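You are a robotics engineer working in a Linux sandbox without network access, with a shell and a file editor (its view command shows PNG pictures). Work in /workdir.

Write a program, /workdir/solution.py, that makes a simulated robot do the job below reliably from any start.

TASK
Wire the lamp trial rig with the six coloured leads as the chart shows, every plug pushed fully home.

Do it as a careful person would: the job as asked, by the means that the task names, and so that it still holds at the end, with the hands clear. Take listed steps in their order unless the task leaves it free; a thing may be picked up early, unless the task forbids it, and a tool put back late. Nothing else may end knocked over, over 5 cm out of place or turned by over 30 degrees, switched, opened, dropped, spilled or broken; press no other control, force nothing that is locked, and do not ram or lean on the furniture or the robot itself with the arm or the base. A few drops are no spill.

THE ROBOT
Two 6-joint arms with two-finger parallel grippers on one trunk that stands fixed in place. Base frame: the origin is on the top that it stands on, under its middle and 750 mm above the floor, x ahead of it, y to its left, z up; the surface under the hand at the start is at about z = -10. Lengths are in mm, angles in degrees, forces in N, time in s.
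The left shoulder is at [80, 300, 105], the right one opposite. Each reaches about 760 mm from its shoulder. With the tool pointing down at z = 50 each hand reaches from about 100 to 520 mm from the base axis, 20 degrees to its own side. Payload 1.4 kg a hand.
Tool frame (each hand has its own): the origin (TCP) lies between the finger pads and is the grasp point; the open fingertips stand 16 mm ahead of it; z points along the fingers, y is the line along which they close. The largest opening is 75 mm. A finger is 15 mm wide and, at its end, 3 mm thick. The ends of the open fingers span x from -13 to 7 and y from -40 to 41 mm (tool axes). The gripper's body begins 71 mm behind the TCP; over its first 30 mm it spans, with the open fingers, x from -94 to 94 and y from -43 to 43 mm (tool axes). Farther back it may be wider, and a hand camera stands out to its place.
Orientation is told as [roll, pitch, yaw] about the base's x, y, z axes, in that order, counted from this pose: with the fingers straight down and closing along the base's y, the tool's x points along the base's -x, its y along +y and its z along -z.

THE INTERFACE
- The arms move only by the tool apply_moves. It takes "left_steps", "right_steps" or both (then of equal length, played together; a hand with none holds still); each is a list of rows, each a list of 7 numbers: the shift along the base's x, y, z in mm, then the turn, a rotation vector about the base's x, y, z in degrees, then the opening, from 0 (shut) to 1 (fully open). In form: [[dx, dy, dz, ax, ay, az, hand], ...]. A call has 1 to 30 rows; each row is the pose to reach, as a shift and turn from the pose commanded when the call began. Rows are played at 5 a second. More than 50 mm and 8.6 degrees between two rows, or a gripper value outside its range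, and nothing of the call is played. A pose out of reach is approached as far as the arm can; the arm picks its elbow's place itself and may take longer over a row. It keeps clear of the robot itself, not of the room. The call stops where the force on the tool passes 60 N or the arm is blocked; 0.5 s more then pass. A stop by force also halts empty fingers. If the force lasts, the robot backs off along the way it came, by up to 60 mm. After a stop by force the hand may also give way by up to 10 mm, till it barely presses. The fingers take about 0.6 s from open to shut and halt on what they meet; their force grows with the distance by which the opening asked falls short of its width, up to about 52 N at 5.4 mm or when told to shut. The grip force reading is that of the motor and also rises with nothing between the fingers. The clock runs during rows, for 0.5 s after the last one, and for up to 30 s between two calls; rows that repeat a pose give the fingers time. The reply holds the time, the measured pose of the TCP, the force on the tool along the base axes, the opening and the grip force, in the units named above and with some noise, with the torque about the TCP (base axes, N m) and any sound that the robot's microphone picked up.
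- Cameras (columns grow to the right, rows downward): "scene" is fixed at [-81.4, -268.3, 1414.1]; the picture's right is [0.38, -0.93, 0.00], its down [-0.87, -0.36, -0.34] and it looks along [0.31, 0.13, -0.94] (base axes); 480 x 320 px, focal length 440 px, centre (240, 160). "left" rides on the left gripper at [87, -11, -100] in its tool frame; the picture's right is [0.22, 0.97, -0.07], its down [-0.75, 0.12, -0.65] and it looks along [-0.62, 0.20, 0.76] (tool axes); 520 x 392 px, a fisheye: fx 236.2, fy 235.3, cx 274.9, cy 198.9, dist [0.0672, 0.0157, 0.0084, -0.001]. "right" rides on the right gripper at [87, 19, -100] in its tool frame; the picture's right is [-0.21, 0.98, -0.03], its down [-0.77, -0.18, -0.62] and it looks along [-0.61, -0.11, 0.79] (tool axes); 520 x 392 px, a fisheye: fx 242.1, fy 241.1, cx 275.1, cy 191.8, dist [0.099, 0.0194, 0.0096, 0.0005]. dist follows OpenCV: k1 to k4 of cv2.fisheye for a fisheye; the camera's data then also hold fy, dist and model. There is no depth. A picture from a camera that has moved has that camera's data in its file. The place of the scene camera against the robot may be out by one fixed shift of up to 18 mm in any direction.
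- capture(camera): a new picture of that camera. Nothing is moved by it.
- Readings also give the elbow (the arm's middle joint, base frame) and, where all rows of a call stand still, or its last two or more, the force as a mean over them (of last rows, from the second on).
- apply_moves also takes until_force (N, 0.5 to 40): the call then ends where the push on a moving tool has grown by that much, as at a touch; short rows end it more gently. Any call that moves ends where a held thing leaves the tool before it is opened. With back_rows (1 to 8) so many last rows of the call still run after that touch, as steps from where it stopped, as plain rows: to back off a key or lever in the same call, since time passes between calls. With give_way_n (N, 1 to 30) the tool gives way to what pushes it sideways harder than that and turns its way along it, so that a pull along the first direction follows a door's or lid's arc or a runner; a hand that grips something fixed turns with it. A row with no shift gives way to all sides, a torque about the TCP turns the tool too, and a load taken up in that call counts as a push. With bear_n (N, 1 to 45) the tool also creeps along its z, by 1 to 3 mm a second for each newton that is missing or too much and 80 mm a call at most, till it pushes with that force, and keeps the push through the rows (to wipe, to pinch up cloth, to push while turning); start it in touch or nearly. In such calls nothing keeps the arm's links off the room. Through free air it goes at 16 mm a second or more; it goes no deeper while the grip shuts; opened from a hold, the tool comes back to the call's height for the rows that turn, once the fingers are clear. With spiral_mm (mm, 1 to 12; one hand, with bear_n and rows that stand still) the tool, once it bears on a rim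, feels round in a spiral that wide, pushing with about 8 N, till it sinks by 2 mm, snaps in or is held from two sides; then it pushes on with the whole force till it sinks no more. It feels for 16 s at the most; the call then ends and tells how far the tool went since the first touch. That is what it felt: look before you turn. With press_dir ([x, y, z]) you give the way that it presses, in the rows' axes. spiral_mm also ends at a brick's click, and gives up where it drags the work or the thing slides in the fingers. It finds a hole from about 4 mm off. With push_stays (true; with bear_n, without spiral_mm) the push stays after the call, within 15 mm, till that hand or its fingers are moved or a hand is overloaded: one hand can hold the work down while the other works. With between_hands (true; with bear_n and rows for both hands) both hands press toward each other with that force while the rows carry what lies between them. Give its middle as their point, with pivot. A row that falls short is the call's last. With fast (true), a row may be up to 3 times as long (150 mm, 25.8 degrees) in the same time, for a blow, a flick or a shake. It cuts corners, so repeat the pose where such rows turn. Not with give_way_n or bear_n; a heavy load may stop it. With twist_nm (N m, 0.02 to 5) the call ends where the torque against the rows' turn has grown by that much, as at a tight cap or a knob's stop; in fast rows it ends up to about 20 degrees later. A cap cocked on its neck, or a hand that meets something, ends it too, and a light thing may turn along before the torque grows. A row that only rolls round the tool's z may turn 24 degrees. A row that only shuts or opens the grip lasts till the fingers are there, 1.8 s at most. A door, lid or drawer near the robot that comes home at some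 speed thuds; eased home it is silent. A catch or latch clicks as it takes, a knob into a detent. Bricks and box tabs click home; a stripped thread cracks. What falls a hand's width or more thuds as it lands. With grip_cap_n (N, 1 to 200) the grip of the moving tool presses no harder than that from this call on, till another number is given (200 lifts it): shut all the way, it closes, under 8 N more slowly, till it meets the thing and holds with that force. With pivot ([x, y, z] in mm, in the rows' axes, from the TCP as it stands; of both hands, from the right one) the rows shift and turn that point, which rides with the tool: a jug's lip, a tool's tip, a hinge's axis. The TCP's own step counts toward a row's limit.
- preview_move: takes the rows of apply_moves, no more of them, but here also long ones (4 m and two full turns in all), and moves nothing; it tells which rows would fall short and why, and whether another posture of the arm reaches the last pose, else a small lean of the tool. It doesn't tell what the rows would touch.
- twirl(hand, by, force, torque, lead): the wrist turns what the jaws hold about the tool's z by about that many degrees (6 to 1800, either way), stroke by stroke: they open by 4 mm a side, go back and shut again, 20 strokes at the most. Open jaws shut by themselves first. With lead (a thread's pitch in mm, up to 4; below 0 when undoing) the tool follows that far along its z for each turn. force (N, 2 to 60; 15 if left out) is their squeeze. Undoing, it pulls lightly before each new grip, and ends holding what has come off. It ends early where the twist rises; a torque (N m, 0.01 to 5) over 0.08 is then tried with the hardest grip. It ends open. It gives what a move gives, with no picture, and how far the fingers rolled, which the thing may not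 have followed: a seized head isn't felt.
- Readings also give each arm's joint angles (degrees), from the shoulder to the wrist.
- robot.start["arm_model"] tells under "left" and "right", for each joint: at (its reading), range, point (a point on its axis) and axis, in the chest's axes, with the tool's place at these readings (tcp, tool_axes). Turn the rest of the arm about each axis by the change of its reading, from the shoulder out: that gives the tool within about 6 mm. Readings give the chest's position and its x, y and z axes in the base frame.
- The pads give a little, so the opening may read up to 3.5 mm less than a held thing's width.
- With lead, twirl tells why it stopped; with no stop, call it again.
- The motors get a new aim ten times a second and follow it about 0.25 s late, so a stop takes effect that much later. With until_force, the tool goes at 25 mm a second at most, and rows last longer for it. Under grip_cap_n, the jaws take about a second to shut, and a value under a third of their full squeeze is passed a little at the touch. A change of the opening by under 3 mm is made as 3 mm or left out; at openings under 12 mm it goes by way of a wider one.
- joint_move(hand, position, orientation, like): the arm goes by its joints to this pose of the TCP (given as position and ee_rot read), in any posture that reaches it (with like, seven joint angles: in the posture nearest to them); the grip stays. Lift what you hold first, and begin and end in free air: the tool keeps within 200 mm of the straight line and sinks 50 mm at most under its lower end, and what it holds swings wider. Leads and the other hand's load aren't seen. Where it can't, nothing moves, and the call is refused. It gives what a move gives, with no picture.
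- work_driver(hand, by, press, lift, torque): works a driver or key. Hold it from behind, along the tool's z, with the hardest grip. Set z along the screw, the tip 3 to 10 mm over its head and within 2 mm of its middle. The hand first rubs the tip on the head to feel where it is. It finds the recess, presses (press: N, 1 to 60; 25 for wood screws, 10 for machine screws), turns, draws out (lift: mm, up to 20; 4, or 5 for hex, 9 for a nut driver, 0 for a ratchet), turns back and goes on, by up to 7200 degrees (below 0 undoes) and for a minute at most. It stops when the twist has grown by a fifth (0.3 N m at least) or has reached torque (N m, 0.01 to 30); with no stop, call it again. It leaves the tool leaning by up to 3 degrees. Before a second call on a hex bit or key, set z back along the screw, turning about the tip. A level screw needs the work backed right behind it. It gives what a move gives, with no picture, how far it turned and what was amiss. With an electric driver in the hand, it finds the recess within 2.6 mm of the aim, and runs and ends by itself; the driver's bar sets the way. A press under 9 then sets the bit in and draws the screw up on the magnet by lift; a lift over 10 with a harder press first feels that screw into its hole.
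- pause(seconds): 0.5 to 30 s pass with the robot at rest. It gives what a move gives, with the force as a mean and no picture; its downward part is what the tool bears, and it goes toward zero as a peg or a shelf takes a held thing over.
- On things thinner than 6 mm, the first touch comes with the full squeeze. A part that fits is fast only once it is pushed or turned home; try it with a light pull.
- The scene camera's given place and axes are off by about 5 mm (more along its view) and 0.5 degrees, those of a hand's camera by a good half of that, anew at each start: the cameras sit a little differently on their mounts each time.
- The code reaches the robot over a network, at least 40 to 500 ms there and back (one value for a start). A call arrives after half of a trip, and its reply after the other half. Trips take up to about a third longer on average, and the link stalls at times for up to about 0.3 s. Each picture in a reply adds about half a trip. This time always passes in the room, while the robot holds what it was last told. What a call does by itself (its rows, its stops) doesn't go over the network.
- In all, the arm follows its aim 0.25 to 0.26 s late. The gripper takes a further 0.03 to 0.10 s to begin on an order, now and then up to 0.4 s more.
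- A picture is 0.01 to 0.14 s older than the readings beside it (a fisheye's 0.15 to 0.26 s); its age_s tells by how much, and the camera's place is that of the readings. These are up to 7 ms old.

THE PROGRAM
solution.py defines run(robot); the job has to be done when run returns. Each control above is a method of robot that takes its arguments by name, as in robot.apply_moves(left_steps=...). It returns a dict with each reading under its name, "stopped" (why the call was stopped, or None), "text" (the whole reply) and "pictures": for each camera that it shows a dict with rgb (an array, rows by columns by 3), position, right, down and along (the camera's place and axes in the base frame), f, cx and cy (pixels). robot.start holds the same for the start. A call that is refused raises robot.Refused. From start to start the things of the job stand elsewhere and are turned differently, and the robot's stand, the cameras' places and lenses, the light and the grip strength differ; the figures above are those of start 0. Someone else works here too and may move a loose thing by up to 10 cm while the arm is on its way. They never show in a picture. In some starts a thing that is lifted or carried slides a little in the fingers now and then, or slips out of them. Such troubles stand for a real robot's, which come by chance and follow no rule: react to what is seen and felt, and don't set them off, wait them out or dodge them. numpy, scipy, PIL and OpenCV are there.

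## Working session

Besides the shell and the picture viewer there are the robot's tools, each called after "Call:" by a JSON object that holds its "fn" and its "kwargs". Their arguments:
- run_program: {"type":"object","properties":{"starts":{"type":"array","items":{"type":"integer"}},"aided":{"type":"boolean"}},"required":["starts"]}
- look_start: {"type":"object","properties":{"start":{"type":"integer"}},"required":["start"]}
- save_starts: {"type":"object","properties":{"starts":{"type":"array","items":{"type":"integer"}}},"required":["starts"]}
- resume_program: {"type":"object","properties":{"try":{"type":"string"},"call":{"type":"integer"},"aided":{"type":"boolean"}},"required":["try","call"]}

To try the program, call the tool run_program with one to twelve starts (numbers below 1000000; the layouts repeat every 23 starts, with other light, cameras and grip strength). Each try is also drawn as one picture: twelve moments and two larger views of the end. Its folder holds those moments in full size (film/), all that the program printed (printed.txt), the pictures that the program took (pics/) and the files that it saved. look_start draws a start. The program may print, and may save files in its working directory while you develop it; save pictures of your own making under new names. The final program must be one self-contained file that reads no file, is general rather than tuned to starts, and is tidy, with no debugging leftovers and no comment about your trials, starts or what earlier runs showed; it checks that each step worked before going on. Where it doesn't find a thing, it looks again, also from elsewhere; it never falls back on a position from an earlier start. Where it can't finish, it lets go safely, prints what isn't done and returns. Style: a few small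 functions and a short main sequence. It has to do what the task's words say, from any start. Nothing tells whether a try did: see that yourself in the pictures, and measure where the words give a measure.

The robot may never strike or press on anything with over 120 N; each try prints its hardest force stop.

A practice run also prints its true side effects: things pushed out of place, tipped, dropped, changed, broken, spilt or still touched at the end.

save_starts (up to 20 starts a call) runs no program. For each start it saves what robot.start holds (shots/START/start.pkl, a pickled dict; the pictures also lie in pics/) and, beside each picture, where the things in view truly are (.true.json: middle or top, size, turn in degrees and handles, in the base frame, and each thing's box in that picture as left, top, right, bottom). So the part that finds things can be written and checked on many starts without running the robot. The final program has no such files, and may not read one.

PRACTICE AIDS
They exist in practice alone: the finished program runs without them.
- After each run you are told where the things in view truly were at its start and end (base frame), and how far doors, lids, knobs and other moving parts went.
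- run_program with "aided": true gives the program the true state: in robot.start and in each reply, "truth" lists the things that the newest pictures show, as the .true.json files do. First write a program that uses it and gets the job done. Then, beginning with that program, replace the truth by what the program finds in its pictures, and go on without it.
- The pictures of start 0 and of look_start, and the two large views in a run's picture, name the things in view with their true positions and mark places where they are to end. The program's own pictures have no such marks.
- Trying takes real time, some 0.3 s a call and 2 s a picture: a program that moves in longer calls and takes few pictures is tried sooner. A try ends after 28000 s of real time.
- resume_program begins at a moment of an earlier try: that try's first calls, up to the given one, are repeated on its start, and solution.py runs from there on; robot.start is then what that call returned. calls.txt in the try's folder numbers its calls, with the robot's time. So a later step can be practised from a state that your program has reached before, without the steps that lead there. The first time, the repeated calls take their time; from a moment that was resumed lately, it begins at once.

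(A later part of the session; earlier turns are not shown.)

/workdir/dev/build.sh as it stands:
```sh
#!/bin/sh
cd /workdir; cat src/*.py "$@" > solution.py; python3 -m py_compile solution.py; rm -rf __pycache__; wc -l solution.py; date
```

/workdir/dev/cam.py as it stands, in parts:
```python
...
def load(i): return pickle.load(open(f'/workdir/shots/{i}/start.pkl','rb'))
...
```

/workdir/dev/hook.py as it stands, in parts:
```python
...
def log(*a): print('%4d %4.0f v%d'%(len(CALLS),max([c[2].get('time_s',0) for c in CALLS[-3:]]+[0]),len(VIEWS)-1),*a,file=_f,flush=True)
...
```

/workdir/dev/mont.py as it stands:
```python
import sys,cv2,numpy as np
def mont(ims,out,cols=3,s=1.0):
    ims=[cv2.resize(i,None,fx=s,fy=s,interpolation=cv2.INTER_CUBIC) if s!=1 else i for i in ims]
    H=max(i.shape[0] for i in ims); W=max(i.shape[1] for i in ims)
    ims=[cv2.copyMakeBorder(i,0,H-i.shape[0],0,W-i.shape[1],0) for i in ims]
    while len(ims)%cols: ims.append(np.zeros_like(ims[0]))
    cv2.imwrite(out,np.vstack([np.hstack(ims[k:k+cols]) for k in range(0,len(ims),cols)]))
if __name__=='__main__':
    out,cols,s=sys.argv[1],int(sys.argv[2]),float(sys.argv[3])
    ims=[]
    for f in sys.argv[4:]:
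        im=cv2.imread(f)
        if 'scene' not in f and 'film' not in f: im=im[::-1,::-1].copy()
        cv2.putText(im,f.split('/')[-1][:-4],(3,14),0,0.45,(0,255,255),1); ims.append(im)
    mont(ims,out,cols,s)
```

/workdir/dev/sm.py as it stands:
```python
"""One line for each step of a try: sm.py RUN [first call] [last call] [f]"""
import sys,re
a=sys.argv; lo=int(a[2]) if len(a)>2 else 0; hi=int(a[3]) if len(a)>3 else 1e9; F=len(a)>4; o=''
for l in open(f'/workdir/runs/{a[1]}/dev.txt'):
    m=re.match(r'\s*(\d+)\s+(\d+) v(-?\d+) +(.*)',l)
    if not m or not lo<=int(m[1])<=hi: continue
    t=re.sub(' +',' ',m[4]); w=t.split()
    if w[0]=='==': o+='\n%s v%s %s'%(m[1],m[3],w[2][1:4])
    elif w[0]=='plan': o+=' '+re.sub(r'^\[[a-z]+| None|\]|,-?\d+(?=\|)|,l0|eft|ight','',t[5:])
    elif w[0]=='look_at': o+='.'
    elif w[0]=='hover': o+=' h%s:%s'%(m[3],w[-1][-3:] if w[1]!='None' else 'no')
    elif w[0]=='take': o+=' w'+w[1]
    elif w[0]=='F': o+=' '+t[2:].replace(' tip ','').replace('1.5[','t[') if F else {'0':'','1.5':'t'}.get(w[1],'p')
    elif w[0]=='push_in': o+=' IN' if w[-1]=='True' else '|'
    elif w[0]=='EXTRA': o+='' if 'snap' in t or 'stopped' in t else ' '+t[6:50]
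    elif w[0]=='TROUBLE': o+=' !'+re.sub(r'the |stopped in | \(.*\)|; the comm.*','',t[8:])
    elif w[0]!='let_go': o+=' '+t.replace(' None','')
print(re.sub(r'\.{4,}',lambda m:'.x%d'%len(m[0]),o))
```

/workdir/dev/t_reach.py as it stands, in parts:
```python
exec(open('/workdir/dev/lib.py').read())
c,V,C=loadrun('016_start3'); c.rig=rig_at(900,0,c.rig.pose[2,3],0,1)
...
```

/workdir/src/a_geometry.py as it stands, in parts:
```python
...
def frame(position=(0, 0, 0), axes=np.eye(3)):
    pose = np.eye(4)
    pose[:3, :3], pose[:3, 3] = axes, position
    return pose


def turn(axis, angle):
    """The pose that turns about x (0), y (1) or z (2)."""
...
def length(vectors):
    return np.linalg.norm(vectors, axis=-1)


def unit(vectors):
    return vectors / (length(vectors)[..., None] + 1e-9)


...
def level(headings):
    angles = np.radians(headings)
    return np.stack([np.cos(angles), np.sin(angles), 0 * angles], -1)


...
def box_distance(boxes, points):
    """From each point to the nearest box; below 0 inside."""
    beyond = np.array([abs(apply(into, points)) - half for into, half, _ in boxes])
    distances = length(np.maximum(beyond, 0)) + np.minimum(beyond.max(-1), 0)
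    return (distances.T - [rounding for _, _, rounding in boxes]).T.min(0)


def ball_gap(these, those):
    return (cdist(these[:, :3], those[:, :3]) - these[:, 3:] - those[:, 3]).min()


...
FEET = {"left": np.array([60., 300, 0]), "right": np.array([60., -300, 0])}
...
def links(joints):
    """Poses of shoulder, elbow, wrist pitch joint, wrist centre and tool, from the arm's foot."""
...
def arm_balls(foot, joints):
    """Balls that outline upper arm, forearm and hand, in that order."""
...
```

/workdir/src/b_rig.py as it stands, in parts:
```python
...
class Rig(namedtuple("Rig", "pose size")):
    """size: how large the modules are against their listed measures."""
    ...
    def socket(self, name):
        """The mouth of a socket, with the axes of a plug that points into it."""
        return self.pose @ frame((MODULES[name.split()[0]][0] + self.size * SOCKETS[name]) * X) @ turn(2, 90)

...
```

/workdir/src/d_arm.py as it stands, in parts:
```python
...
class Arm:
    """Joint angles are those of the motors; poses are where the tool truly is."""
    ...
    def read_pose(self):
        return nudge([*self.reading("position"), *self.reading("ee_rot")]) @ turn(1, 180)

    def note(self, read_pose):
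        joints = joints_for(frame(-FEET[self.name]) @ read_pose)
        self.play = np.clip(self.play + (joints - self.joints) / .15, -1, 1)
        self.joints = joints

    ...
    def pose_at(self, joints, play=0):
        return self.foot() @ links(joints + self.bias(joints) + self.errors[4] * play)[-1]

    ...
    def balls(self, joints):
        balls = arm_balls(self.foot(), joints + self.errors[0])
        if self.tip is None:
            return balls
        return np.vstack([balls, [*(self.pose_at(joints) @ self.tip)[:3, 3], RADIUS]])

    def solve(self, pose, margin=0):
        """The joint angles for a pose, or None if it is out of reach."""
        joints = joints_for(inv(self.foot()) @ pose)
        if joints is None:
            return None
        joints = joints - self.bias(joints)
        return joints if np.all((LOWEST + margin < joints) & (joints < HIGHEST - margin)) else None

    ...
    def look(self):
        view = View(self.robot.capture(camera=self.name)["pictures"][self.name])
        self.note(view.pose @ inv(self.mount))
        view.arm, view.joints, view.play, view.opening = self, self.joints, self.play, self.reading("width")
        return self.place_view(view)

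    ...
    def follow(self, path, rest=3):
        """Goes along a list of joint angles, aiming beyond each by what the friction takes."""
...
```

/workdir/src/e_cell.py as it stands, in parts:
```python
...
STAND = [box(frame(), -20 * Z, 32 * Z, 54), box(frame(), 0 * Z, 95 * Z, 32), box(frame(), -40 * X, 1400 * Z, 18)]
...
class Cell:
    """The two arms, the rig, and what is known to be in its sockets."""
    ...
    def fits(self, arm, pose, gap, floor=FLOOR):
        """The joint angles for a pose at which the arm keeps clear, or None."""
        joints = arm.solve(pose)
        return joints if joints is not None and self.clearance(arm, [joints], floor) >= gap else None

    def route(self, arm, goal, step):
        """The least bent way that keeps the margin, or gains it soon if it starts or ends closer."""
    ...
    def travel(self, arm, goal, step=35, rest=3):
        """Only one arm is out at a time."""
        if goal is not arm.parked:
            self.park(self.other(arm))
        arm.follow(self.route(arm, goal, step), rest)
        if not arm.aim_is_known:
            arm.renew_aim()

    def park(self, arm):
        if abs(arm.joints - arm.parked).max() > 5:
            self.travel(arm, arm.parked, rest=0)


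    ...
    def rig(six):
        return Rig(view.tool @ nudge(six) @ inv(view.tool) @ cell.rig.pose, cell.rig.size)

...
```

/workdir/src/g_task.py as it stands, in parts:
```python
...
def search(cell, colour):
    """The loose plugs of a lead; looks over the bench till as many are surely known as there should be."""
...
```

```bash
cd /workdir; for s in 3 4 7; do python3 dev/sm.py 019_start$s; done; cat /tmp/reach.log
```

```text
53 v23 bro (322,327|154) 0.98 SUPPLY OUT l(t-20)F (326,551|112) h24:.93 w12.4 lay
64 v24 bro... (324,547|113) 0.96 SUPPLY OUT l(t40) h28:.93 w12.4t held(0.2,-0.5,-0)tpppp IN
89 v31 bro. (368,170|-22) 0.98 SURGE IN l(t35) h33:.94 w12.4t held(-0.2,0.0,-0)ttpp|tttpp|tttppp IN
120 v36 pur (309,27|-68) 0.99 DRIVER DIM l(t35) h37:.94 w12.4t held(0.2,-1.0,-0)tttpppp IN
141 v40 pur.. (206,154|123) 0.98 DUSK OUT r(t40) h42:.94 w12.4t held(0.0,-1.8,-0)ttttppp IN
165 v45 bla (191,352|91) 0.86 SURGE OUT l(t35) h46:.85 w12.4t held(0.5,0.2,-0)ttpppp IN
185 v49 bla.x22 (158,53|-137) 0.77 DRIVER IN l(t35) h69:.88 w12.4t held(0.0,0.0,0)tpppp IN
247 v72 yel (413,-429|-81) 0.99 WARM IN r(t35) h73:.94 w12.4tt held(-0.5,-1.4,1)ttttpppp IN
270 v76 yel. (406,-112|-18) 0.98 DRIVER 2 r(t35) h78:.94 w12.4t held(0.0,-0.2,0)ttpppp IN
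292 v81 whi (303,-32|65) 0.97 DRIVER 3 r(t35) h82:.97 w12.4t held(-0.2,-1.5,-0)tppp IN
310 v85 whi. (317,-460|-67) 0.95 AMBER IN r(t35) h87:.92 w12.4t held(0.0,-1.5,0)tppp IN
330 v90 red (207,-98|74) 1.00 DRIVER 1 r(t35) h91:.97 w12.4t held(-0.5,-1.8,0)tpp|tpp|ttppp IN
354 v94 red.. (218,-378|-109) 0.99 COOL IN r(t35) h97:.96 w12.4t held(-0.2,-1.7,1)tpppp IN end [] real 1091

53 v23 bro (317,181|105) 0.98 SUPPLY OUT l(t-0)F (285,306|64) h24:.93 w13.0 lay
64 v24 bro.. (282,307|79) 0.98 SUPPLY OUT l(t40) h27:.94 w13.0t held(0.8,0.1,1)ttpppp IN
89 v30 bro. (279,20|-76) 0.99 SURGE IN l(t35) h32:.95 w13.0t held(0.5,-1.8,-0)ttttpppp IN
113 v35 pur (203,263|109) 0.99 DUSK OUT r(t35) h36:.93 w12.6t held(0.2,0.6,1)ttpppp IN
134 v39 pur. (253,-126|-71) 0.84 DRIVER DIM l(t35) h41:.87 w13.0t held(0.5,-1.3,-0)ttppp IN
155 v44 bla (347,295|60) 0.84 SURGE OUT l(t35) h45:.87 w13.0t held(0.8,0.2,-0)tppp IN
172 v48 bla. (135,-67|-125) 0.91 DRIVER IN l(t35) h50:.89 w13.0t held(0.5,-1.8,0)tpp|ttttpp|ttttpp|ttttpp|tppp IN
212 v53 yel (309,-244|89) 0.99 DRIVER 2 r(t35) h54:.94 w13.0t held(0.2,-2.0,-0)ttpppp IN
232 v57 yel.x8 (266,-438|-86) 0.97 WARM IN r(t35) h65:.95 w13.0t held(0.2,-1.7,-0)ttpppp IN
267 v68 whi (158,-479|-121) 0.92 AMBER IN r(t35) h69:.90 w13.0t held(0.0,-1.4,1)tpppp IN
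286 v72 whi. (130,-217|94) 0.84 DRIVER 3 r(t-35) (276,-193|89) h74:.79 w13.0 lay
299 v74 whi.x16 (265,-193|83) 0.77 DRIVER 3 r(t35) h90:.79 w13.0t held(0.2,-0.6,1)tpppp IN
351 v93 red (273,-128|94) 0.99 DRIVER 1 r(t35) h94:.94 w13.0t held(0.2,-1.2,-1)tpp|tpp|ttppp IN
376 v97 red. (168,-479|-155) 0.98 COOL IN r(t29) h99:.96 w13.0t held(0.2,-1.8,0)tppp IN end [] real 1183

53 v23 bro (321,265|115) 0.97 SUPPLY OUT l(t0) (337,376|71) h24:.99 w12.5 lay
64 v24 bro.. (333,375|73) 0.98 SUPPLY OUT l(t40) h27:.94 w12.5t held(1.2,-0.8,-0)ttppp IN
86 v30 bro. (325,84|-77) 0.99 SURGE IN l(t35) h32:.97 w12.5t held(1.0,-1.0,0)tpp|ttpp|tppp IN
112 v35 pur (280,72|-99) 0.98 DRIVER DIM l(t35) h36:.94 w12.5t held(1.5,-1.0,-0)tppp IN
130 v39 pur.x6 (247,200|108) 0.94 DUSK OUT r(t35) h46:.95 w12.5tt held(-0.8,-0.5,0)tttpppppp|ttttpp|ttttpp|tpp|tttt !pin is held off socket lay
189 v49 pur. (252,191|101) 0.94 DUSK OUT r(t35) h51:.94 w12.5t held(-0.8,-0.8,0)ttttpp|ttttpp|ttttpppp IN
224 v54 bla (145,28|-111) 0.93 DRIVER IN l(t35) h55:.88 w12.5t held(1.5,1.1,2)ttpppp IN
244 v58 bla. (174,219|107) 0.86 SURGE OUT r(t35) (278,184|9) h60:.92 w12.5 lay
258 v60 bla. (267,216|55) 0.84 SURGE OUT l(t35) h62:.85 w12.5t held(1.2,0.3,0)tttpppp IN
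281 v65 yel (301,-155|102) 0.99 DRIVER 2 r(t35) h66:.94 w12.5tt held(-0.5,-1.0,0)tppp IN
301 v69 yel... (287,-320|-84) 0.95 WARM IN r(t35) h73:.94 w12.5tt held(-0.8,-0.8,1)ttpppp IN
327 v76 whi (233,-91|97) 0.97 DRIVER 3 r(t35) h77:.93 w12.5t held(-0.5,-0.4,1)ttpppp IN
347 v80 whi. (254,-480|-101) 0.94 AMBER IN r(t35) h82:.90 w12.5t held(-0.8,-0.6,1)tpp|ttpp|ttpp|tpppp IN
379 v85 red (252,-23|34) 0.99 DRIVER 1 r(t35) h86:.94 w12.5t held(-0.2,0.5,0)ttpp|tpp|tpppp IN
405 v89 red. (140,-369|-111) 0.99 COOL IN r(t-20) (222,-377|-80) h91:.99 {'right hand out of reach, approached as far !right arm stopped: out of reach
411 v91 red... (140,-368|-112) 0.97 COOL IN r(t-20) (226,-358|-73) h94:.99 {'right hand out of reach, approached as far !right arm stopped: out of reach
419 v94 red.. (141,-371|-111) 0.98 COOL IN r(t-20) (207,-352|-86) h97:.98 {'right hand out of reach, approached as far !right arm stopped: out of reach end ['COOL IN'] real 1330
```

View /workdir/runs/019_start3/film.png

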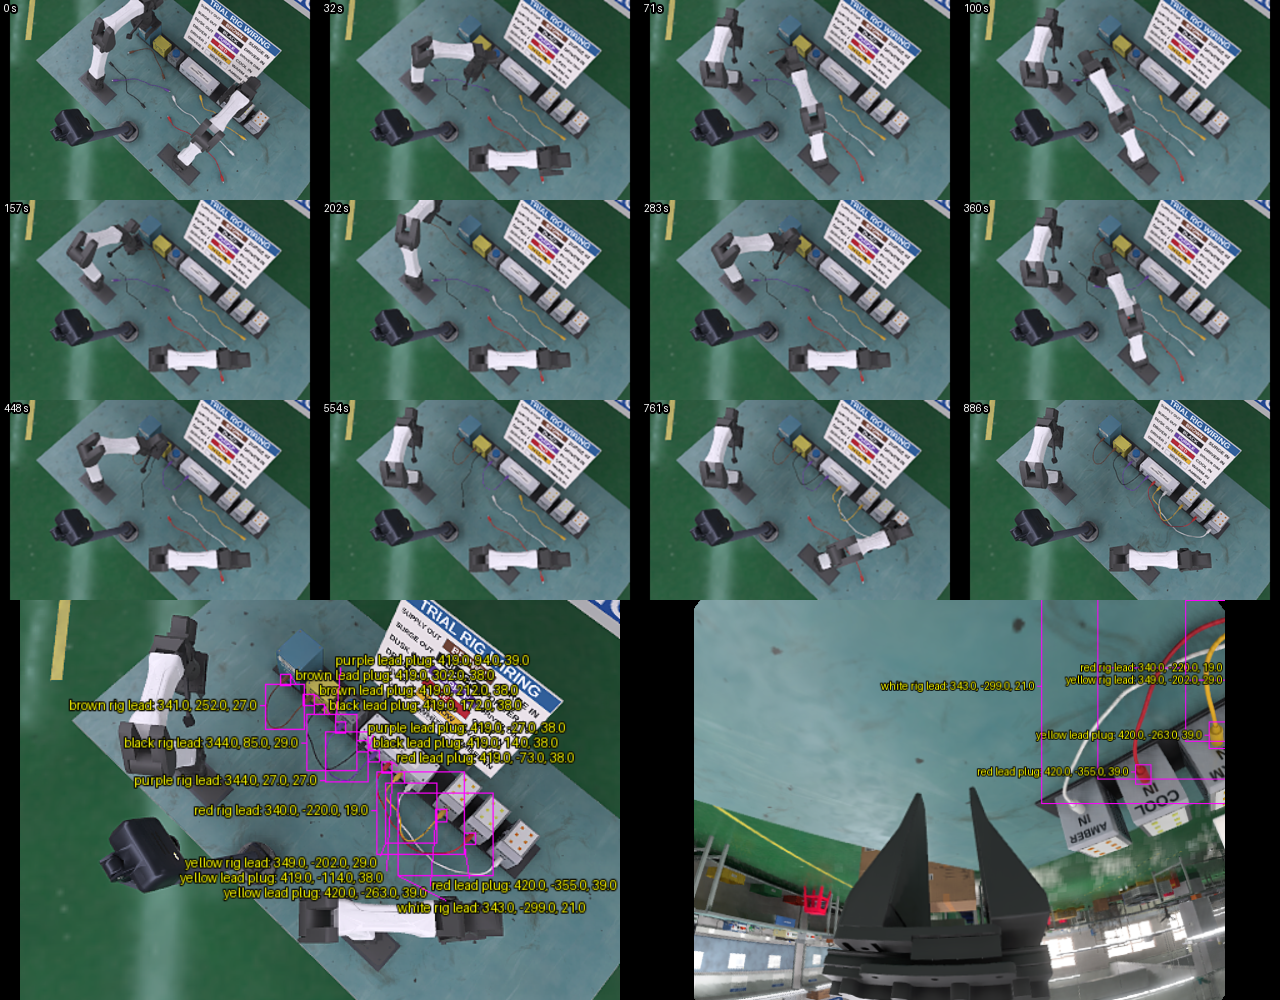

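View /workdir/v/b.png

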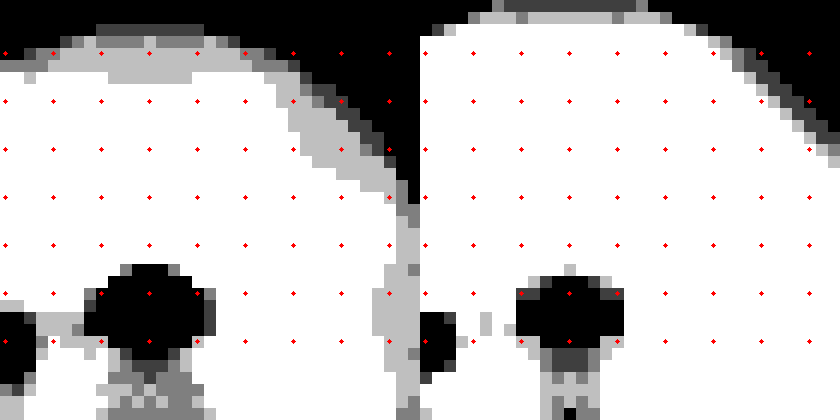

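```bash
cd /workdir && grep "out of reach" runs/019_start7/dev.txt | grep EXTRA | cut -c1-330; cat > dev/t_in.py <<'E'
"""Landings before each push, by arm and socket."""
import re,sys,numpy as np
for run in sys.argv[1:]:
    o=''
    for l in open(f'/workdir/runs/{run}/dev.txt'):
        if ' plan ' in l: m=re.search(r'\d ([A-Z]+ \w+) (\w)',l); cur='\n%s %s %s %s'%(run[9:],l.split()[2],m[1],m[2]); P=[]
        if 'held(' in l: o+=cur+' '+l.split()[-1]
        if ' F ' in l:
            v=np.array(re.search(r'\[(.*)\]',l)[1].split(),float)
            if 'F 1.5' in l: t=v; P=[]
            elif 'F p' in l: P.append(v)
        if 'push_in' in l: o+=' (%.1f %.1f %.1f)'%tuple(t)+'/'.join('%.1f'%p[0] for p in P)+(' IN %.1f %.1f'%tuple(P[-1][1:]) if 'True' in l else '')
    print(o)
E
python3 dev/t_in.py 019_start3 019_start4 019_start7
```

```text
 411 1031 v91 EXTRA {'right hand out of reach, approached as far as the arm can': "row 3 (row 3: the arm would meet the robot's body; short by 8.0 mm and 0.0 degrees)"} None
 419 1049 v94 EXTRA {'right hand out of reach, approached as far as the arm can': "row 3 (row 3: the arm would meet the robot's body; short by 11.0 mm and 0.0 degrees)"} None
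 427 1072 v97 EXTRA {'right hand out of reach, approached as far as the arm can': "row 3 (row 3: the arm would meet the robot's body; short by 6.0 mm and 0.0 degrees)"} None

3 v27 SUPPLY OUT l held(0.2,-0.5,-0) (2.5 -0.2 -0.2)4.4/7.5/9.9/13.7 IN 1.6 0.9
3 v32 SURGE IN l held(-0.2,0.0,-0) (-4.1 0.5 -1.3)-4.2/-4.3 (-5.0 -0.0 -3.4)-4.7/-4.8 (-4.1 -0.3 2.0)-3.7/-1.4/4.2 IN 0.5 0.8
3 v36 DRIVER DIM l held(0.2,-1.0,-0) (0.7 -0.0 -0.4)1.9/3.9/5.4/9.1 IN 0.2 0.0
3 v41 DUSK OUT r held(0.0,-1.8,-0) (-2.2 -1.2 -0.9)-1.4/2.0/6.4 IN 0.4 1.1
3 v45 SURGE OUT l held(0.5,0.2,-0) (1.0 -0.2 -0.3)1.1/3.2/5.4/10.8 IN 1.0 1.8
3 v68 DRIVER IN l held(0.0,0.0,0) (0.3 0.5 -1.4)1.3/3.7/5.2/8.7 IN 0.1 0.1
3 v72 WARM IN r held(-0.5,-1.4,1) (-0.4 0.1 0.4)0.7/2.9/4.6/11.2 IN -0.7 2.4
3 v77 DRIVER 2 r held(0.0,-0.2,0) (-1.4 0.8 -0.5)-1.3/1.8/3.5/8.0 IN 0.1 1.6
3 v81 DRIVER 3 r held(-0.2,-1.5,-0) (-0.3 0.9 -0.7)0.0/2.9/8.3 IN -0.0 0.9
3 v86 AMBER IN r held(0.0,-1.5,0) (-0.1 -0.1 -0.7)0.2/3.1/7.8 IN -0.8 1.1
3 v90 DRIVER 1 r held(-0.5,-1.8,0) (-3.4 0.2 -1.3)-3.4/-3.6 (-3.6 -0.2 -2.8)-3.6/-3.4 (-2.5 0.2 1.2)-2.1/0.4/4.3 IN 1.0 0.7
3 v96 COOL IN r held(-0.2,-1.7,1) (-1.0 -0.2 -1.1)-1.0/0.2/4.4/10.2 IN 0.4 2.7

4 v26 SUPPLY OUT l held(0.8,0.1,1) (-0.5 0.1 -0.7)0.7/2.8/6.3/10.0 IN -0.5 3.0
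4 v31 SURGE IN l held(0.5,-1.8,-0) (0.8 -0.6 -0.9)0.8/3.8/5.8/10.9 IN 0.5 1.8
4 v35 DUSK OUT r held(0.2,0.6,1) (0.7 -0.3 -0.4)2.1/4.3/5.5/9.6 IN 0.3 -0.1
4 v40 DRIVER DIM l held(0.5,-1.3,-0) (-1.0 0.6 -1.0)-0.4/2.7/7.6 IN -0.2 0.1
4 v44 SURGE OUT l held(0.8,0.2,-0) (-0.5 0.4 -1.5)-0.0/3.8/8.1 IN -0.4 0.1
4 v49 DRIVER IN l held(0.5,-1.8,0) (-1.4 -0.7 -0.6)-0.8/-0.3 (1.0 1.4 -1.3)0.5/0.6 (0.3 0.9 -1.1)0.3/0.5 (-1.8 -5.1 -1.2)-2.0/-2.0 (-1.5 2.5 -0.7)-0.5/1.8/6.8 IN -0.1 0.3
4 v53 DRIVER 2 r held(0.2,-2.0,-0) (1.1 -0.1 -1.4)2.9/5.4/6.0/11.5 IN -0.9 0.9
4 v64 WARM IN r held(0.2,-1.7,-0) (2.6 0.2 -0.9)4.6/6.5/7.8/13.0 IN 0.2 1.6
4 v68 AMBER IN r held(0.0,-1.4,1) (3.2 0.8 -0.6)5.5/7.6/10.0/14.3 IN 0.2 -0.0
4 v89 DRIVER 3 r held(0.2,-0.6,1) (2.3 0.5 -1.5)3.5/6.1/8.2/13.2 IN -1.3 1.1
4 v93 DRIVER 1 r held(0.2,-1.2,-1) (1.8 -0.3 -1.4)2.7/3.0 (1.9 -0.1 -2.7)1.8/1.8 (2.3 -0.3 1.5)3.2/6.8/10.8 IN -0.2 0.2
4 v98 COOL IN r held(0.2,-1.8,0) (1.8 0.5 -1.0)3.9/6.3/11.0 IN -0.5 -0.3

7 v26 SUPPLY OUT l held(1.2,-0.8,-0) (2.9 -0.1 -0.3)3.2/6.1/10.4 IN 1.1 0.6
7 v31 SURGE IN l held(1.0,-1.0,0) (0.4 -0.4 -1.3)0.6/0.7 (-0.4 0.2 -2.7)-0.3/-0.3 (0.6 0.0 1.0)1.5/3.6/9.2 IN 0.5 0.8
7 v35 DRIVER DIM l held(1.5,-1.0,-0) (1.5 -0.7 -0.1)3.0/5.1/9.9 IN -0.2 -0.2
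7 v45 DUSK OUT r held(-0.8,-0.5,0) (1.1 -0.3 0.1)2.6/3.7/7.1/7.4/10.5/11.4 (9.0 -2.0 -0.7)8.9/8.8 (9.2 -1.6 -0.3)9.2/9.2 (9.1 -1.8 -0.4)9.1/9.1
7 v50 DUSK OUT r held(-0.8,-0.8,0) (-0.2 -1.1 -2.6)-0.2/-0.3 (-0.2 -0.6 -4.0)-0.1/0.0 (-0.1 -1.6 -0.7)0.8/3.7/6.3/9.0 IN -0.3 0.8
7 v54 DRIVER IN l held(1.5,1.1,2) (1.2 -0.1 -0.8)3.3/5.1/8.2/12.3 IN 2.1 0.8
7 v61 SURGE OUT l held(1.2,0.3,0) (0.0 0.3 -0.4)1.2/3.4/4.9/9.3 IN 1.1 1.1
7 v65 DRIVER 2 r held(-0.5,-1.0,0) (-0.2 0.3 -1.3)-0.0/4.1/7.6 IN 0.3 0.7
7 v72 WARM IN r held(-0.8,-0.8,1) (1.3 -0.1 -1.2)2.0/4.3/6.4/12.3 IN -0.6 2.5
7 v76 DRIVER 3 r held(-0.5,-0.4,1) (0.7 -0.1 -1.6)0.6/1.5/6.8/9.8 IN -0.9 1.1
7 v81 AMBER IN r held(-0.8,-0.6,1) (3.3 -0.5 -0.9)4.8/5.0 (2.6 0.4 -3.4)3.3/3.3 (1.9 0.4 1.9)3.3/3.9 (2.3 -1.7 -1.4)3.6/6.4/9.7/14.1 IN 0.0 1.2
7 v85 DRIVER 1 r held(-0.2,0.5,0) (-3.9 -0.7 -1.1)-4.1/-4.1 (-4.2 -0.9 -2.6)-4.1/-4.1 (-2.9 0.8 1.0)-2.9/-0.7/2.5/6.2 IN -0.7 2.4
```

```bash
cd /workdir && cat > dev/e11.py <<'E'
import pickle,time
def run(robot):
    cell=Cell(robot); a=cell.arms[1]; out=[]; rnd=np.random.default_rng(1)
    cell.park(cell.arms[0]); cell.travel(a,np.array([0,0,110,50,0,0.])); S=links(a.aim)[-1]; t0=time.time()
    while len(out)<500:
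        near_pole=len(out)>=380
        p=np.r_[rnd.uniform((0,100),(170,330)),0] if near_pole else level(rnd.uniform(-110,110))*rnd.uniform(70,260)
        p[2]=rnd.choice([5,5,35,70])
        q=a.solve(frame(FEET['right']+p)@turn(2,rnd.uniform(0,360))@turn(0,rnd.choice([0,0,-25,25]))@turn(1,180-rnd.uniform(-45,45)))
        if q is None: continue
        B=a.balls(q); H=B[12:]; g=min((box_distance(STAND[:3]+STAND[5:],H[:,:3])-H[:,3]).min(),ball_gap(H,B[:6]))
        if not -5<g<75: continue
        up=a.solve(frame(120*Z+60*unit(p*(1,1,0))*(not near_pole)+100*X*near_pole)@a.pose_at(q),-3)
        if up is None: continue
        T=np.array([links(j)[-1] for j in [*np.linspace(a.aim,up,8)[1:],q]])
        rows=np.c_[T[:,:3,3]-S[:3,3],Rotation.from_matrix(T[:,:3,:3]@S[:3,:3].T).as_rotvec(degrees=True),np.full(len(T),.36)]
        try: r=robot.preview_move(right_steps=rows.tolist())['text']
        except robot.Refused as e: r='REFUSED '+str(e)
        out.append((q,g,r))
        if time.time()-t0>400: break
    pickle.dump(out,open('o.pkl','wb'))
E
dev/build.sh dev/e11.py; sed -n '/^ 14[5-9]/,/^ 16[5-9]/p' runs/019_start7/dev.txt | cut -c1-200; python3 - <<'E'
import pickle
D=pickle.load(open('runs/019_start7/log.pkl','rb'))
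for k in range(156,166): r=D['calls'][k][2]; print(k,r.get('right_ft_force'),r.get('right_ee_rot'),r.get('right_width'),r.get('stopped'))
E
```

```text
1095 solution.py
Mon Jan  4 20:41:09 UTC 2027
 145  363 v46 hover  purple(249,199,6|108) 0.95
 149  372 v46 take 12.5 [-17.2   0.   23.2]
 152  377 v48     F 0 tip [-32.5   3.5  17.3]
 153  381 v48     F 1.5 tip [-15.3   2.6  -5.3]
 154  384 v48     F 1.5 tip [-8.4  2.5  0.3]
 155  384 v49 held(-0.8,-0.5,0)
 155  384 v49     F 0 tip [-7.4  1.5  0.5]
 156  388 v49     F 1.5 tip [ 0.5 -2.  -0.9]
 157  391 v49     F 1.5 tip [ 1.5  1.3 -0.7]
 158  395 v49     F 1.5 tip [ 1.1 -0.3  0.1]
 159  397 v49     F p tip [ 2.6  0.2 -0.1]
 160  400 v49     F p tip [ 3.7  0.3 -0.6]
 161  404 v49     F p tip [ 7.1 -0.3 -0.8]
 162  408 v49     F p tip [ 7.4 -0.5 -0.6]
 163  411 v49 EXTRA {'stopped in row 10 (right hand)': 'the arm was blocked (hand on something outside); the commanded pose is now the measured one'} stopped in row 10 (right hand): the arm was blocke
 163  411 v49     F p tip [10.5 -1.9  0.7]
 164  414 v49 EXTRA {'stopped in row 9 (right hand)': 'the arm was blocked (hand on something outside); the commanded pose is now the measured one'} stopped in row 9 (right hand): the arm was blocked 
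 164  414 v49     F p tip [11.4 -2.5  1.1]
 164  414 v49 push_in False
 165  417 v49     F 1.5 tip [ 9.2 -2.4 -0.7]
156 [-2.8, -3.1, -0.4] [-2.6, -32.6, -1.4] 12.5 None
157 [-2.7, -3.5, -0.7] [-2.6, -32.8, -1.6] 12.5 None
158 [-2.6, -3.9, 0.3] [-2.8, -32.5, -1.5] 12.5 None
159 [-1.7, -1.6, -0.2] [-2.7, -32.5, -1.5] 12.5 None
160 [-3.3, -4.0, -1.8] [-2.8, -32.6, -1.4] 12.5 None
161 [-1.4, -0.3, 0.9] [-3.7, -32.2, -0.7] 12.5 None
162 [-2.6, -1.6, -3.3] [-3.5, -32.8, -1.2] 12.5 stopped in row 10 (right hand): the arm was blocked (hand on something outside); the commanded pose is now the measured one
163 [-7.1, -4.3, -4.5] [-2.9, -33.2, -2.0] 12.5 stopped in row 9 (right hand): the arm was blocked (hand on something outside); the commanded pose is now the measured one
164 [-3.1, -0.8, -1.4] [-2.6, -33.6, -1.4] 12.5 None
165 [-3.1, -1.2, -1.0] [-2.9, -33.7, -1.2] 12.5 None
```

Call:
{"fn": "run_program", "kwargs": {"starts": [3], "aided": true}}

```text
start 3: the program ran to its end; ended at 159 s after 504 calls; force stops 0; side effects: none; picture: runs/020_start3/film.png
truly, at the start (base frame, mm): brown rig lead middle [390.0, 204.0, -1.0]; brown lead plug middle [332.0, 308.0, 3.0], turned -118.0 degrees; brown lead plug middle [348.0, 75.0, 3.0], turned -31.0 degrees; black rig lead middle [176.0, 189.0, -1.0]; black lead plug middle [203.0, 338.0, 3.0], turned 171.0 degrees; black lead plug middle [153.0, 41.0, 3.0], turned -4.0 degrees; purple rig lead middle [243.0, 140.0, 0.0]; purple lead plug middle [151.0, 252.0, 3.0], turned -120.0 degrees; purple lead plug middle [304.0, 9.0, 2.0], turned 17.0 degrees; red rig lead middle [201.0, -310.0, -1.0]; red lead plug middle [196.0, -109.0, 2.0], turned -18.0 degrees; red lead plug middle [155.0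, -504.0, 2.0], turned 146.0 degrees; yellow rig lead middle [377.0, -297.0, -1.0]; yellow lead plug middle [397.0, -152.0, 3.0], turned -33.0 degrees; yellow lead plug middle [384.0, -451.0, 3.0], turned 180.0 degrees; white rig lead middle [285.0, -252.0, -1.0]
truly, at the end (base frame, mm): brown rig lead middle [390.0, 204.0, -1.0]; brown lead plug middle [332.0, 308.0, 3.0], turned -118.0 degrees; brown lead plug middle [348.0, 75.0, 3.0], turned -31.0 degrees; black rig lead middle [176.0, 189.0, -1.0]; black lead plug middle [203.0, 338.0, 3.0], turned 171.0 degrees; black lead plug middle [153.0, 41.0, 3.0], turned -4.0 degrees; purple rig lead middle [243.0, 140.0, 0.0]; purple lead plug middle [151.0, 252.0, 3.0], turned -120.0 degrees; purple lead plug middle [304.0, 9.0, 2.0], turned 17.0 degrees; red rig lead middle [201.0, -310.0, -1.0]; red lead plug middle [196.0, -109.0, 2.0], turned -18.0 degrees; red lead plug middle [155.0, -504.0, 2.0], turned 146.0 degrees; yellow rig lead middle [377.0, -297.0, -1.0]; yellow lead plug middle [397.0, -152.0, 3.0], turned -33.0 degrees; yellow lead plug middle [384.0, -451.0, 3.0], turned 180.0 degrees; white rig lead middle [285.0, -252.0, -1.0]
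```

```bash
cd /workdir && cat > dev/t.py <<'E'
exec(open('/workdir/dev/lib.py').read())
import re,collections
o=pickle.load(open('runs/020_start3/o.pkl','rb'))
print(collections.Counter(re.sub(r'-?[\d.]+','#',r)[:150] for q,g,r in o).most_common(6))
im=np.full((500,1500,3),255,np.uint8)
for k,(q,g,r) in enumerate(o):
    bad='row 8' in r and 'body' in r; L=links(q); T=L[-1]
    if 'short' in r and not bad: continue
    ax=np.array([-60,300,0]) if k>=380 else np.zeros(3)
    rt,rw=length((T[:3,3]-ax)[:2]),length((L[3][:3,3]-ax)[:2])
    cv2.circle(im,(int(rt*1.5)+(1000 if k>=380 else 500*(T[2,3]>20)),int(500-rw*1.5)),3,(0,0,255) if bad else (0,160,0),-1)
for x in range(0,301,50):
    cv2.line(im,(0,500-int(x*1.5)),(1500,500-int(x*1.5)),(200,200,200))
    for b in (0,500,1000): cv2.line(im,(b+int(x*1.5),0),(b+int(x*1.5),500),(200,200,200) if x else (0,0,0))
cv2.imwrite('v/a.png',im)
E
python3 dev/t.py
```

```text
[('every row is in reach', 335), ("right hand would fall short: row # (row #: the arm would meet the robot's body; short by # mm and # degrees; no clear posture reaches the last pose fr", 134), ('right hand would fall short: row #, # (row #: joint # at its end (# is at the shoulder); short by # mm and # degrees; no clear posture reaches the las', 7), ("right hand would fall short: row #, # (row #: the arm would meet the robot's body; short by # mm and # degrees; another posture of the arm reaches the", 5), ("right hand would fall short: row # (row #: the arm would meet the robot's body; short by # mm and # degrees; another posture of the arm reaches the la", 5), ("right hand would fall short: row #, # (row #: the arm would meet the robot's body; short by # mm and # degrees; no clear posture reaches the last pose", 3)]
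```

View /workdir/v/a.png

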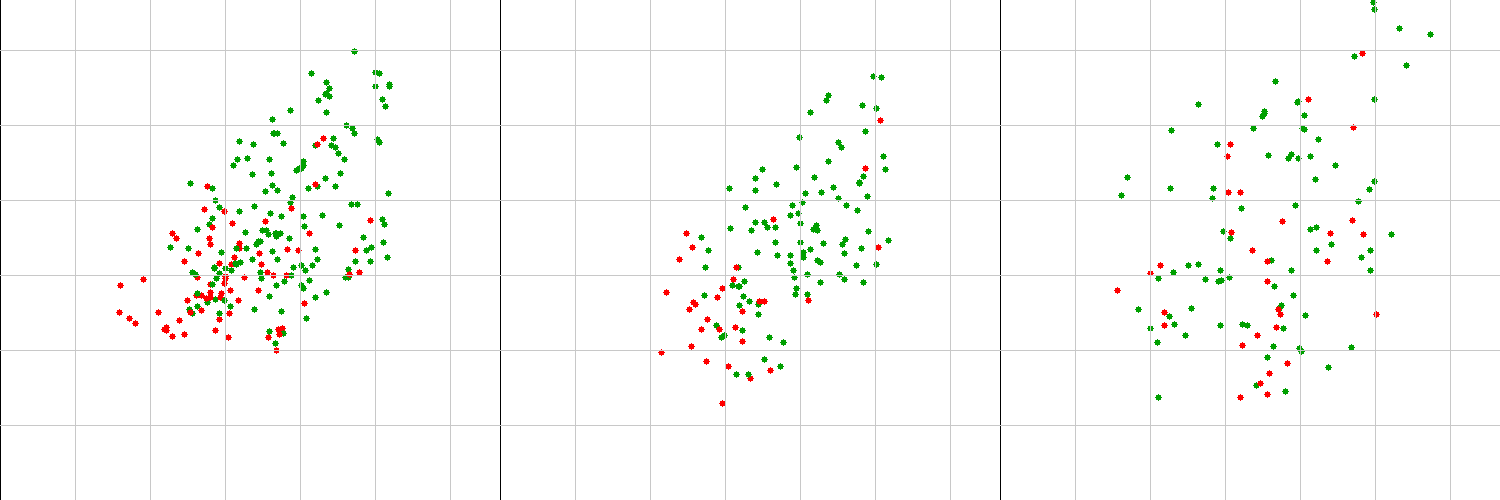

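```bash
cd /workdir && cat > dev/t.py <<'E'
exec(open('/workdir/dev/lib.py').read())
import re,collections
o=pickle.load(open('runs/020_start3/o.pkl','rb')); G=[];B=[]
for k,(q,g,r) in enumerate(o):
    bad='body' in r
    if 'short' in r and not bad: continue
    A=arm_balls(frame(FEET['right']),q); H=A[12:]; F=A[6:]
    d=lambda b,H:(box_distance(b,H[:,:3])-H[:,3]).min()
    G.append([d(STAND[:1],H),d(STAND[1:2],H),d(STAND[2:3],F),d(STAND[3:5],H),d(STAND[5:],H),ball_gap(H,A[:1]),ball_gap(H,A[1:6]),ball_gap(H[2:5],A[6:11])]); B.append(bad)
G=np.array(G);B=np.array(B)
m=np.percentile(G[~B],1,axis=0); print(m); print((G<m).any(1)[B].mean())
for it in range(4):
    for j in range(8):
        def cost(v): mm=m.copy(); mm[j]=v; p=(G<mm).any(1); return 3*(B&~p).sum()+(~B&p).sum()
        m[j]=min(range(-20,80),key=cost)
p=(G<m).any(1); print(m,(B&~p).sum(),(~B&p).sum(),B.sum(),len(B)); print(G[B&~p].round(0))
E
python3 dev/t.py
```

```text
[ 8.87 15.05  9.92  8.68 24.48 -1.44 19.26 90.52]
0.4444444444444444
[ 36. -20.  42.  39.  24. -20.  18. -20.] 14 84 153 488
[[ 98.  95. 107.  54.  57.  21.  35.  95.]
 [193. 184. 180.  67.  51.  13.  38.  90.]
 [312. 327. 119.  45.  55.  23.  59. 122.]
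 [155. 166. 180.  67.  58.  10.  46. 115.]
 [204. 212. 225.  64.  56.  18.  56. 142.]
 [206. 227. 241.  57.  50.  12.  54. 153.]
 [249. 261. 192.  86.  42.   4.  48. 111.]
 [284. 299. 195.  48.  50.  12.  56. 141.]
 [195. 204. 217.  71.  56.  24.  64. 134.]
 [217. 234. 247.  79.  54.   2.  40. 155.]
 [ 94. 105. 118.  55.  62.  19.  55.  93.]
 [264. 281. 209.  47.  47.   9.  54. 147.]
 [ 81.  84.  98.  59.  71.  36.  41.  90.]
 [ 83. 101. 115.  64.  62.  10.  47. 157.]]
```

```bash
cd /workdir && cat > dev/t_blk.py <<'E'
exec(open('/workdir/dev/lib.py').read())
import re
ok=[]
for run in sys.argv[1:]:
    D=pickle.load(open(f'runs/{run}/log.pkl','rb'))
    for e in D['events']:
        if e[0]!='push_in': continue
        for i,k in enumerate(range(e[1],e[2])):
            n,kw,r=D['calls'][k]; R=np.array(list(kw.values())[0]); d,a=length(R[:,:3]),length(R[:,3:6])
            if r['stopped']:
                row=int(re.search(r'row (\d+)',r['stopped'])[1]); print(run,k,i,'row',row,'of',len(R),'peak row',d.argmax()+1,d[row-2:row].round(),a[row-2:row].round(),d.max().round(),a.max().round(),r.get('heard'),'dt',round(r['time_s']-D['calls'][k-1][2].get('time_s',0),1),r['stopped'][30:50])
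            else: ok.append((d.max().round(),a.max().round(),i,len(R),round(r['time_s']-D['calls'][k-1][2].get('time_s',0),1)))
print(np.array(sorted(ok)[-8:]).T); print(np.array(sorted(ok,key=lambda x:x[1])[-8:]).T)
E
python3 dev/t_blk.py 016_start3 016_start4 019_start3 019_start4 019_start7
```

```text
016_start3 223 3 row 9 of 17 peak row 6 [197. 197.] [44. 44.] 197.0 44.0 snap dt 2.5 the arm was blocked;
016_start3 243 3 row 8 of 17 peak row 6 [214. 214.] [46. 46.] 214.0 46.0 snap dt 2.3 the arm was blocked;
016_start3 470 3 row 8 of 17 peak row 6 [209. 209.] [47. 47.] 209.0 47.0 None dt 2.5  the arm was blocked
016_start3 471 4 row 8 of 21 peak row 8 [251. 284.] [56. 64.] 284.0 64.0 None dt 2.2  the arm was blocked
016_start3 480 3 row 8 of 17 peak row 6 [211. 211.] [47. 47.] 211.0 47.0 None dt 2.2  the arm was blocked
016_start3 481 4 row 8 of 21 peak row 8 [251. 284.] [56. 64.] 284.0 64.0 None dt 2.3  the arm was blocked
016_start3 512 3 row 8 of 17 peak row 6 [215. 215.] [48. 48.] 215.0 48.0 snap dt 2.3  the arm was blocked
016_start3 541 2 row 8 of 15 peak row 5 [188. 188.] [39. 39.] 188.0 39.0 snap dt 2.3  the arm was blocked
016_start3 563 3 row 8 of 19 peak row 7 [231. 231.] [50. 50.] 231.0 50.0 snap dt 2.4  the arm was blocked
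016_start3 618 3 row 8 of 17 peak row 6 [208. 208.] [47. 47.] 208.0 47.0 None dt 2.4  the arm was blocked
016_start3 619 4 row 8 of 21 peak row 8 [246. 278.] [56. 64.] 278.0 64.0 None dt 2.2  the arm was blocked
016_start3 690 3 row 8 of 17 peak row 6 [212. 212.] [48. 48.] 212.0 48.0 snap dt 2.3  the arm was blocked
016_start3 711 2 row 8 of 15 peak row 5 [185. 185.] [39. 39.] 185.0 39.0 None dt 2.4  the arm was blocked
016_start3 712 3 row 8 of 19 peak row 7 [256. 256.] [53. 53.] 256.0 53.0 snap dt 2.3  the arm was blocked
016_start4 88 3 row 8 of 17 peak row 6 [231. 231.] [48. 48.] 231.0 48.0 snap dt 2.2 the arm was blocked;
016_start4 112 3 row 9 of 19 peak row 7 [223. 223.] [49. 49.] 223.0 49.0 snap dt 2.3 the arm was blocked;
016_start4 414 3 row 9 of 17 peak row 6 [202. 202.] [44. 44.] 202.0 44.0 snap dt 2.3  the arm was blocked
016_start4 446 3 row 8 of 17 peak row 6 [222. 222.] [47. 47.] 222.0 47.0 snap dt 2.2  the arm was blocked
016_start4 468 3 row 9 of 17 peak row 6 [180. 180.] [42. 42.] 180.0 42.0 None dt 2.5  the arm was blocked
016_start4 469 4 row 9 of 20 peak row 8 [241. 241.] [56. 56.] 241.0 56.0 None dt 2.4  the arm was blocked
016_start4 532 3 row 9 of 19 peak row 7 [224. 224.] [48. 48.] 224.0 48.0 snap dt 2.3  the arm was blocked
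019_start3 85 2 row 8 of 15 peak row 5 [183. 183.] [38. 38.] 183.0 38.0 None dt 2.3 the arm was blocked;
019_start3 86 3 row 8 of 19 peak row 7 [246. 246.] [51. 51.] 246.0 51.0 snap dt 2.4 the arm was blocked;
019_start3 117 2 row 8 of 15 peak row 5 [183. 183.] [39. 39.] 183.0 39.0 snap dt 2.3 the arm was blocked;
019_start3 181 2 row 9 of 15 peak row 5 [176. 142.] [38. 30.] 176.0 38.0 None dt 2.5 the arm was blocked;
019_start3 182 3 row 8 of 19 peak row 7 [237. 237.] [51. 51.] 237.0 51.0 snap dt 2.5 the arm was blocked;
019_start3 266 2 row 8 of 17 peak row 6 [206. 206.] [44. 44.] 206.0 44.0 None dt 2.4  the arm was blocked
019_start3 267 3 row 8 of 21 peak row 8 [242. 275.] [51. 58.] 275.0 58.0 snap dt 2.3  the arm was blocked
019_start3 288 2 row 9 of 15 peak row 5 [181. 146.] [40. 32.] 181.0 40.0 None dt 2.4  the arm was blocked
019_start3 289 3 row 8 of 19 peak row 7 [237. 237.] [52. 52.] 237.0 52.0 snap dt 2.3  the arm was blocked
019_start3 307 2 row 8 of 17 peak row 6 [190. 190.] [41. 41.] 190.0 41.0 snap dt 2.4  the arm was blocked
019_start3 372 2 row 9 of 17 peak row 6 [202. 202.] [43. 43.] 202.0 43.0 None dt 2.4  the arm was blocked
019_start3 373 3 row 8 of 21 peak row 8 [235. 268.] [49. 56.] 268.0 56.0 snap dt 2.4  the arm was blocked
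019_start4 85 2 row 9 of 16 peak row 6 [193. 193.] [40. 40.] 193.0 40.0 None dt 2.3 the arm was blocked;
019_start4 86 3 row 8 of 19 peak row 7 [260. 260.] [54. 54.] 260.0 54.0 snap dt 2.2 the arm was blocked;
019_start4 109 2 row 8 of 15 peak row 5 [182. 182.] [40. 40.] 182.0 40.0 None dt 2.2 the arm was blocked;
019_start4 110 3 row 8 of 19 peak row 7 [244. 244.] [53. 53.] 244.0 53.0 snap dt 2.2 the arm was blocked;
019_start4 229 3 row 8 of 17 peak row 6 [215. 215.] [47. 47.] 215.0 47.0 snap dt 2.2  the arm was blocked
019_start4 263 2 row 8 of 15 peak row 5 [182. 182.] [38. 38.] 182.0 38.0 None dt 2.2  the arm was blocked
019_start4 264 3 row 8 of 19 peak row 7 [246. 246.] [51. 51.] 246.0 51.0 snap dt 2.2  the arm was blocked
019_start4 283 3 row 9 of 17 peak row 6 [196. 196.] [45. 45.] 196.0 45.0 snap dt 2.3  the arm was blocked
019_start4 347 2 row 9 of 15 peak row 5 [177. 143.] [38. 30.] 177.0 38.0 None dt 2.4  the arm was blocked
019_start4 348 3 row 8 of 19 peak row 7 [238. 238.] [51. 51.] 238.0 51.0 snap dt 2.2  the arm was blocked
019_start4 392 2 row 8 of 15 peak row 5 [177. 177.] [39. 39.] 177.0 39.0 snap dt 2.2  the arm was blocked
019_start7 109 2 row 9 of 15 peak row 5 [180. 144.] [38. 30.] 180.0 38.0 snap dt 2.6 the arm was blocked;
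019_start7 162 4 row 10 of 19 peak row 7 [245. 245.] [54. 54.] 245.0 54.0 None dt 2.7 : the arm was blocke
019_start7 163 5 row 9 of 21 peak row 8 [280. 280.] [62. 62.] 280.0 62.0 None dt 2.7  the arm was blocked
019_start7 241 3 row 9 of 17 peak row 6 [206. 206.] [46. 46.] 206.0 46.0 snap dt 2.5 the arm was blocked;
019_start7 278 3 row 9 of 19 peak row 7 [227. 227.] [48. 48.] 227.0 48.0 snap dt 2.5 the arm was blocked;
019_start7 323 2 row 8 of 16 peak row 6 [189. 189.] [40. 40.] 189.0 40.0 None dt 2.4  the arm was blocked
019_start7 324 3 row 8 of 19 peak row 7 [262. 262.] [54. 54.] 262.0 54.0 snap dt 2.3  the arm was blocked
019_start7 344 3 row 9 of 19 peak row 7 [216. 216.] [49. 49.] 216.0 49.0 snap dt 2.5  the arm was blocked
019_start7 375 2 row 8 of 15 peak row 5 [178. 178.] [39. 39.] 178.0 39.0 None dt 2.3  the arm was blocked
019_start7 376 3 row 8 of 19 peak row 7 [239. 239.] [52. 52.] 239.0 52.0 snap dt 2.5  the arm was blocked
019_start7 402 3 row 8 of 17 peak row 6 [191. 191.] [45. 45.] 191.0 45.0 snap dt 2.4  the arm was blocked
[[185.  185.  188.  188.  194.  198.  199.  200. ]
 [ 40.   42.   42.   43.   42.   43.   45.   44. ]
 [  2.    3.    3.    3.    3.    3.    3.    3. ]
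 [ 16.   17.   17.   17.   17.   17.   17.   17. ]
 [  4.    4.2   4.2   4.1   4.3   4.2   4.2   4.3]]
[[185.  188.  185.  194.  188.  198.  200.  199. ]
 [ 40.   42.   42.   42.   43.   43.   44.   45. ]
 [  2.    3.    3.    3.    3.    3.    3.    3. ]
 [ 16.   17.   17.   17.   17.   17.   17.   17. ]
 [  4.    4.2   4.2   4.3   4.1   4.2   4.3   4.2]]
```

```bash
cd /workdir && cat > dev/e12.py <<'E'
import pickle
np.set_printoptions(precision=1,suppress=True)
def run(robot):
    D=pickle.load(open('/workdir/runs/019_start7/log.pkl','rb')); S=D['snaps'][130]; c=Cell.__new__(Cell); c.__dict__.update(S['cell']); c.rig=Rig(*c.rig); c.arms=[]
    for d in S['arms']: a=Arm.__new__(Arm); a.__dict__.update(d); a.robot=robot; a.reply=robot.start; c.arms.append(a); a.note(a.read_pose()); a.aim=a.joints
    l,r=c.arms; r.look()
    s=c.rig.socket('DUSK OUT')[:3,3]
    for yaw in (-90,-80,-70,-60):
        q=c.fits(l,frame(s+(-45,95,20))@turn(2,yaw)@turn(1,180-30),5)
        if q is not None: break
    l.follow(c.route(l,q,30)); l.look()
E
dev/build.sh dev/e12.py
```

```text
1085 solution.py
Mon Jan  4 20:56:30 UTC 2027
```

Call:
{"fn": "resume_program", "kwargs": {"try": "019_start7", "call": 164, "aided": true}}

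```text
start 7: the program crashed; ended at 420 s after 2 calls; force stops 0; side effects: tr purple lead a is still touched; picture: runs/021_start7/film.png
truly, at the start (base frame, mm): brown rig lead middle [388.0, 144.0, 0.0]; brown lead plug middle [338.0, 256.0, 4.0], turned 178.0 degrees; brown lead plug middle [342.0, 26.0, 4.0], turned -52.0 degrees; black rig lead middle [185.0, 175.0, 0.0]; black lead plug middle [156.0, 25.0, 4.0], turned 154.0 degrees; purple rig lead middle [301.0, 210.0, 0.0]; purple lead plug middle [275.0, 351.0, 4.0], turned -150.0 degrees; purple lead plug middle [293.0, 64.0, 4.0], turned -9.0 degrees; red rig lead middle [193.0, -213.0, 0.0]; red lead plug middle [260.0, -28.0, 4.0], turned -58.0 degrees; red lead plug middle [131.0, -408.0, 4.0], turned 147.0 degrees; yellow rig lead middle [314.0, -316.0, 0.0]; yellow lead plug middle [308.0, -164.0, 4.0], turned -171.0 degrees; yellow lead plug middle [343.0, -464.0, 4.0], turned 1.0 degrees; white rig lead middle [246.0, -305.0, 0.0]; white lead plug middle [240.0, -99.0, 4.0], turned -177.0 degrees
truly, at the end (base frame, mm): brown rig lead middle [345.0, 243.0, 27.0]; brown lead plug middle [423.0, 299.0, 40.0], turned -86.0 degrees; brown lead plug middle [415.0, 209.0, 40.0], turned -98.0 degrees; black rig lead middle [185.0, 175.0, 0.0]; black lead plug middle [156.0, 25.0, 4.0], turned 154.0 degrees; purple rig lead middle [323.0, 35.0, 29.0]; purple lead plug middle [402.0, 92.0, 41.0], turned -105.0 degrees; purple lead plug middle [394.0, -28.0, 40.0], turned 90.0 degrees; red rig lead middle [193.0, -213.0, 0.0]; red lead plug middle [260.0, -28.0, 4.0], turned -58.0 degrees; red lead plug middle [131.0, -408.0, 4.0], turned 147.0 degrees; yellow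 rig lead middle [314.0, -316.0, 0.0]; yellow lead plug middle [308.0, -164.0, 4.0], turned -171.0 degrees; yellow lead plug middle [343.0, -464.0, 4.0], turned 1.0 degrees; white rig lead middle [246.0, -305.0, 0.0]; white lead plug middle [256.0, -508.0, 4.0], turned -18.0 degrees
Traceback (most recent call last):
  File "solution.py", line 1085, in run
    l.follow(c.route(l,q,30)); l.look()
    ~~~~~~~~^^^^^^^^^^^^^^^^^
  File "solution.py", line 582, in follow
    self.play_aims(aims + aims[-1:] * rest)
    ~~~~~~~~~~~~~~^^^^^^^^^^^^^^^^^^^^^^^^^
  File "solution.py", line 573, in play_aims
    raise Trouble(f"the {self.name} arm stopped: {self.reply['stopped'] or 'out of reach'}")
<run_path>.Trouble: the left arm stopped: out of reach
```

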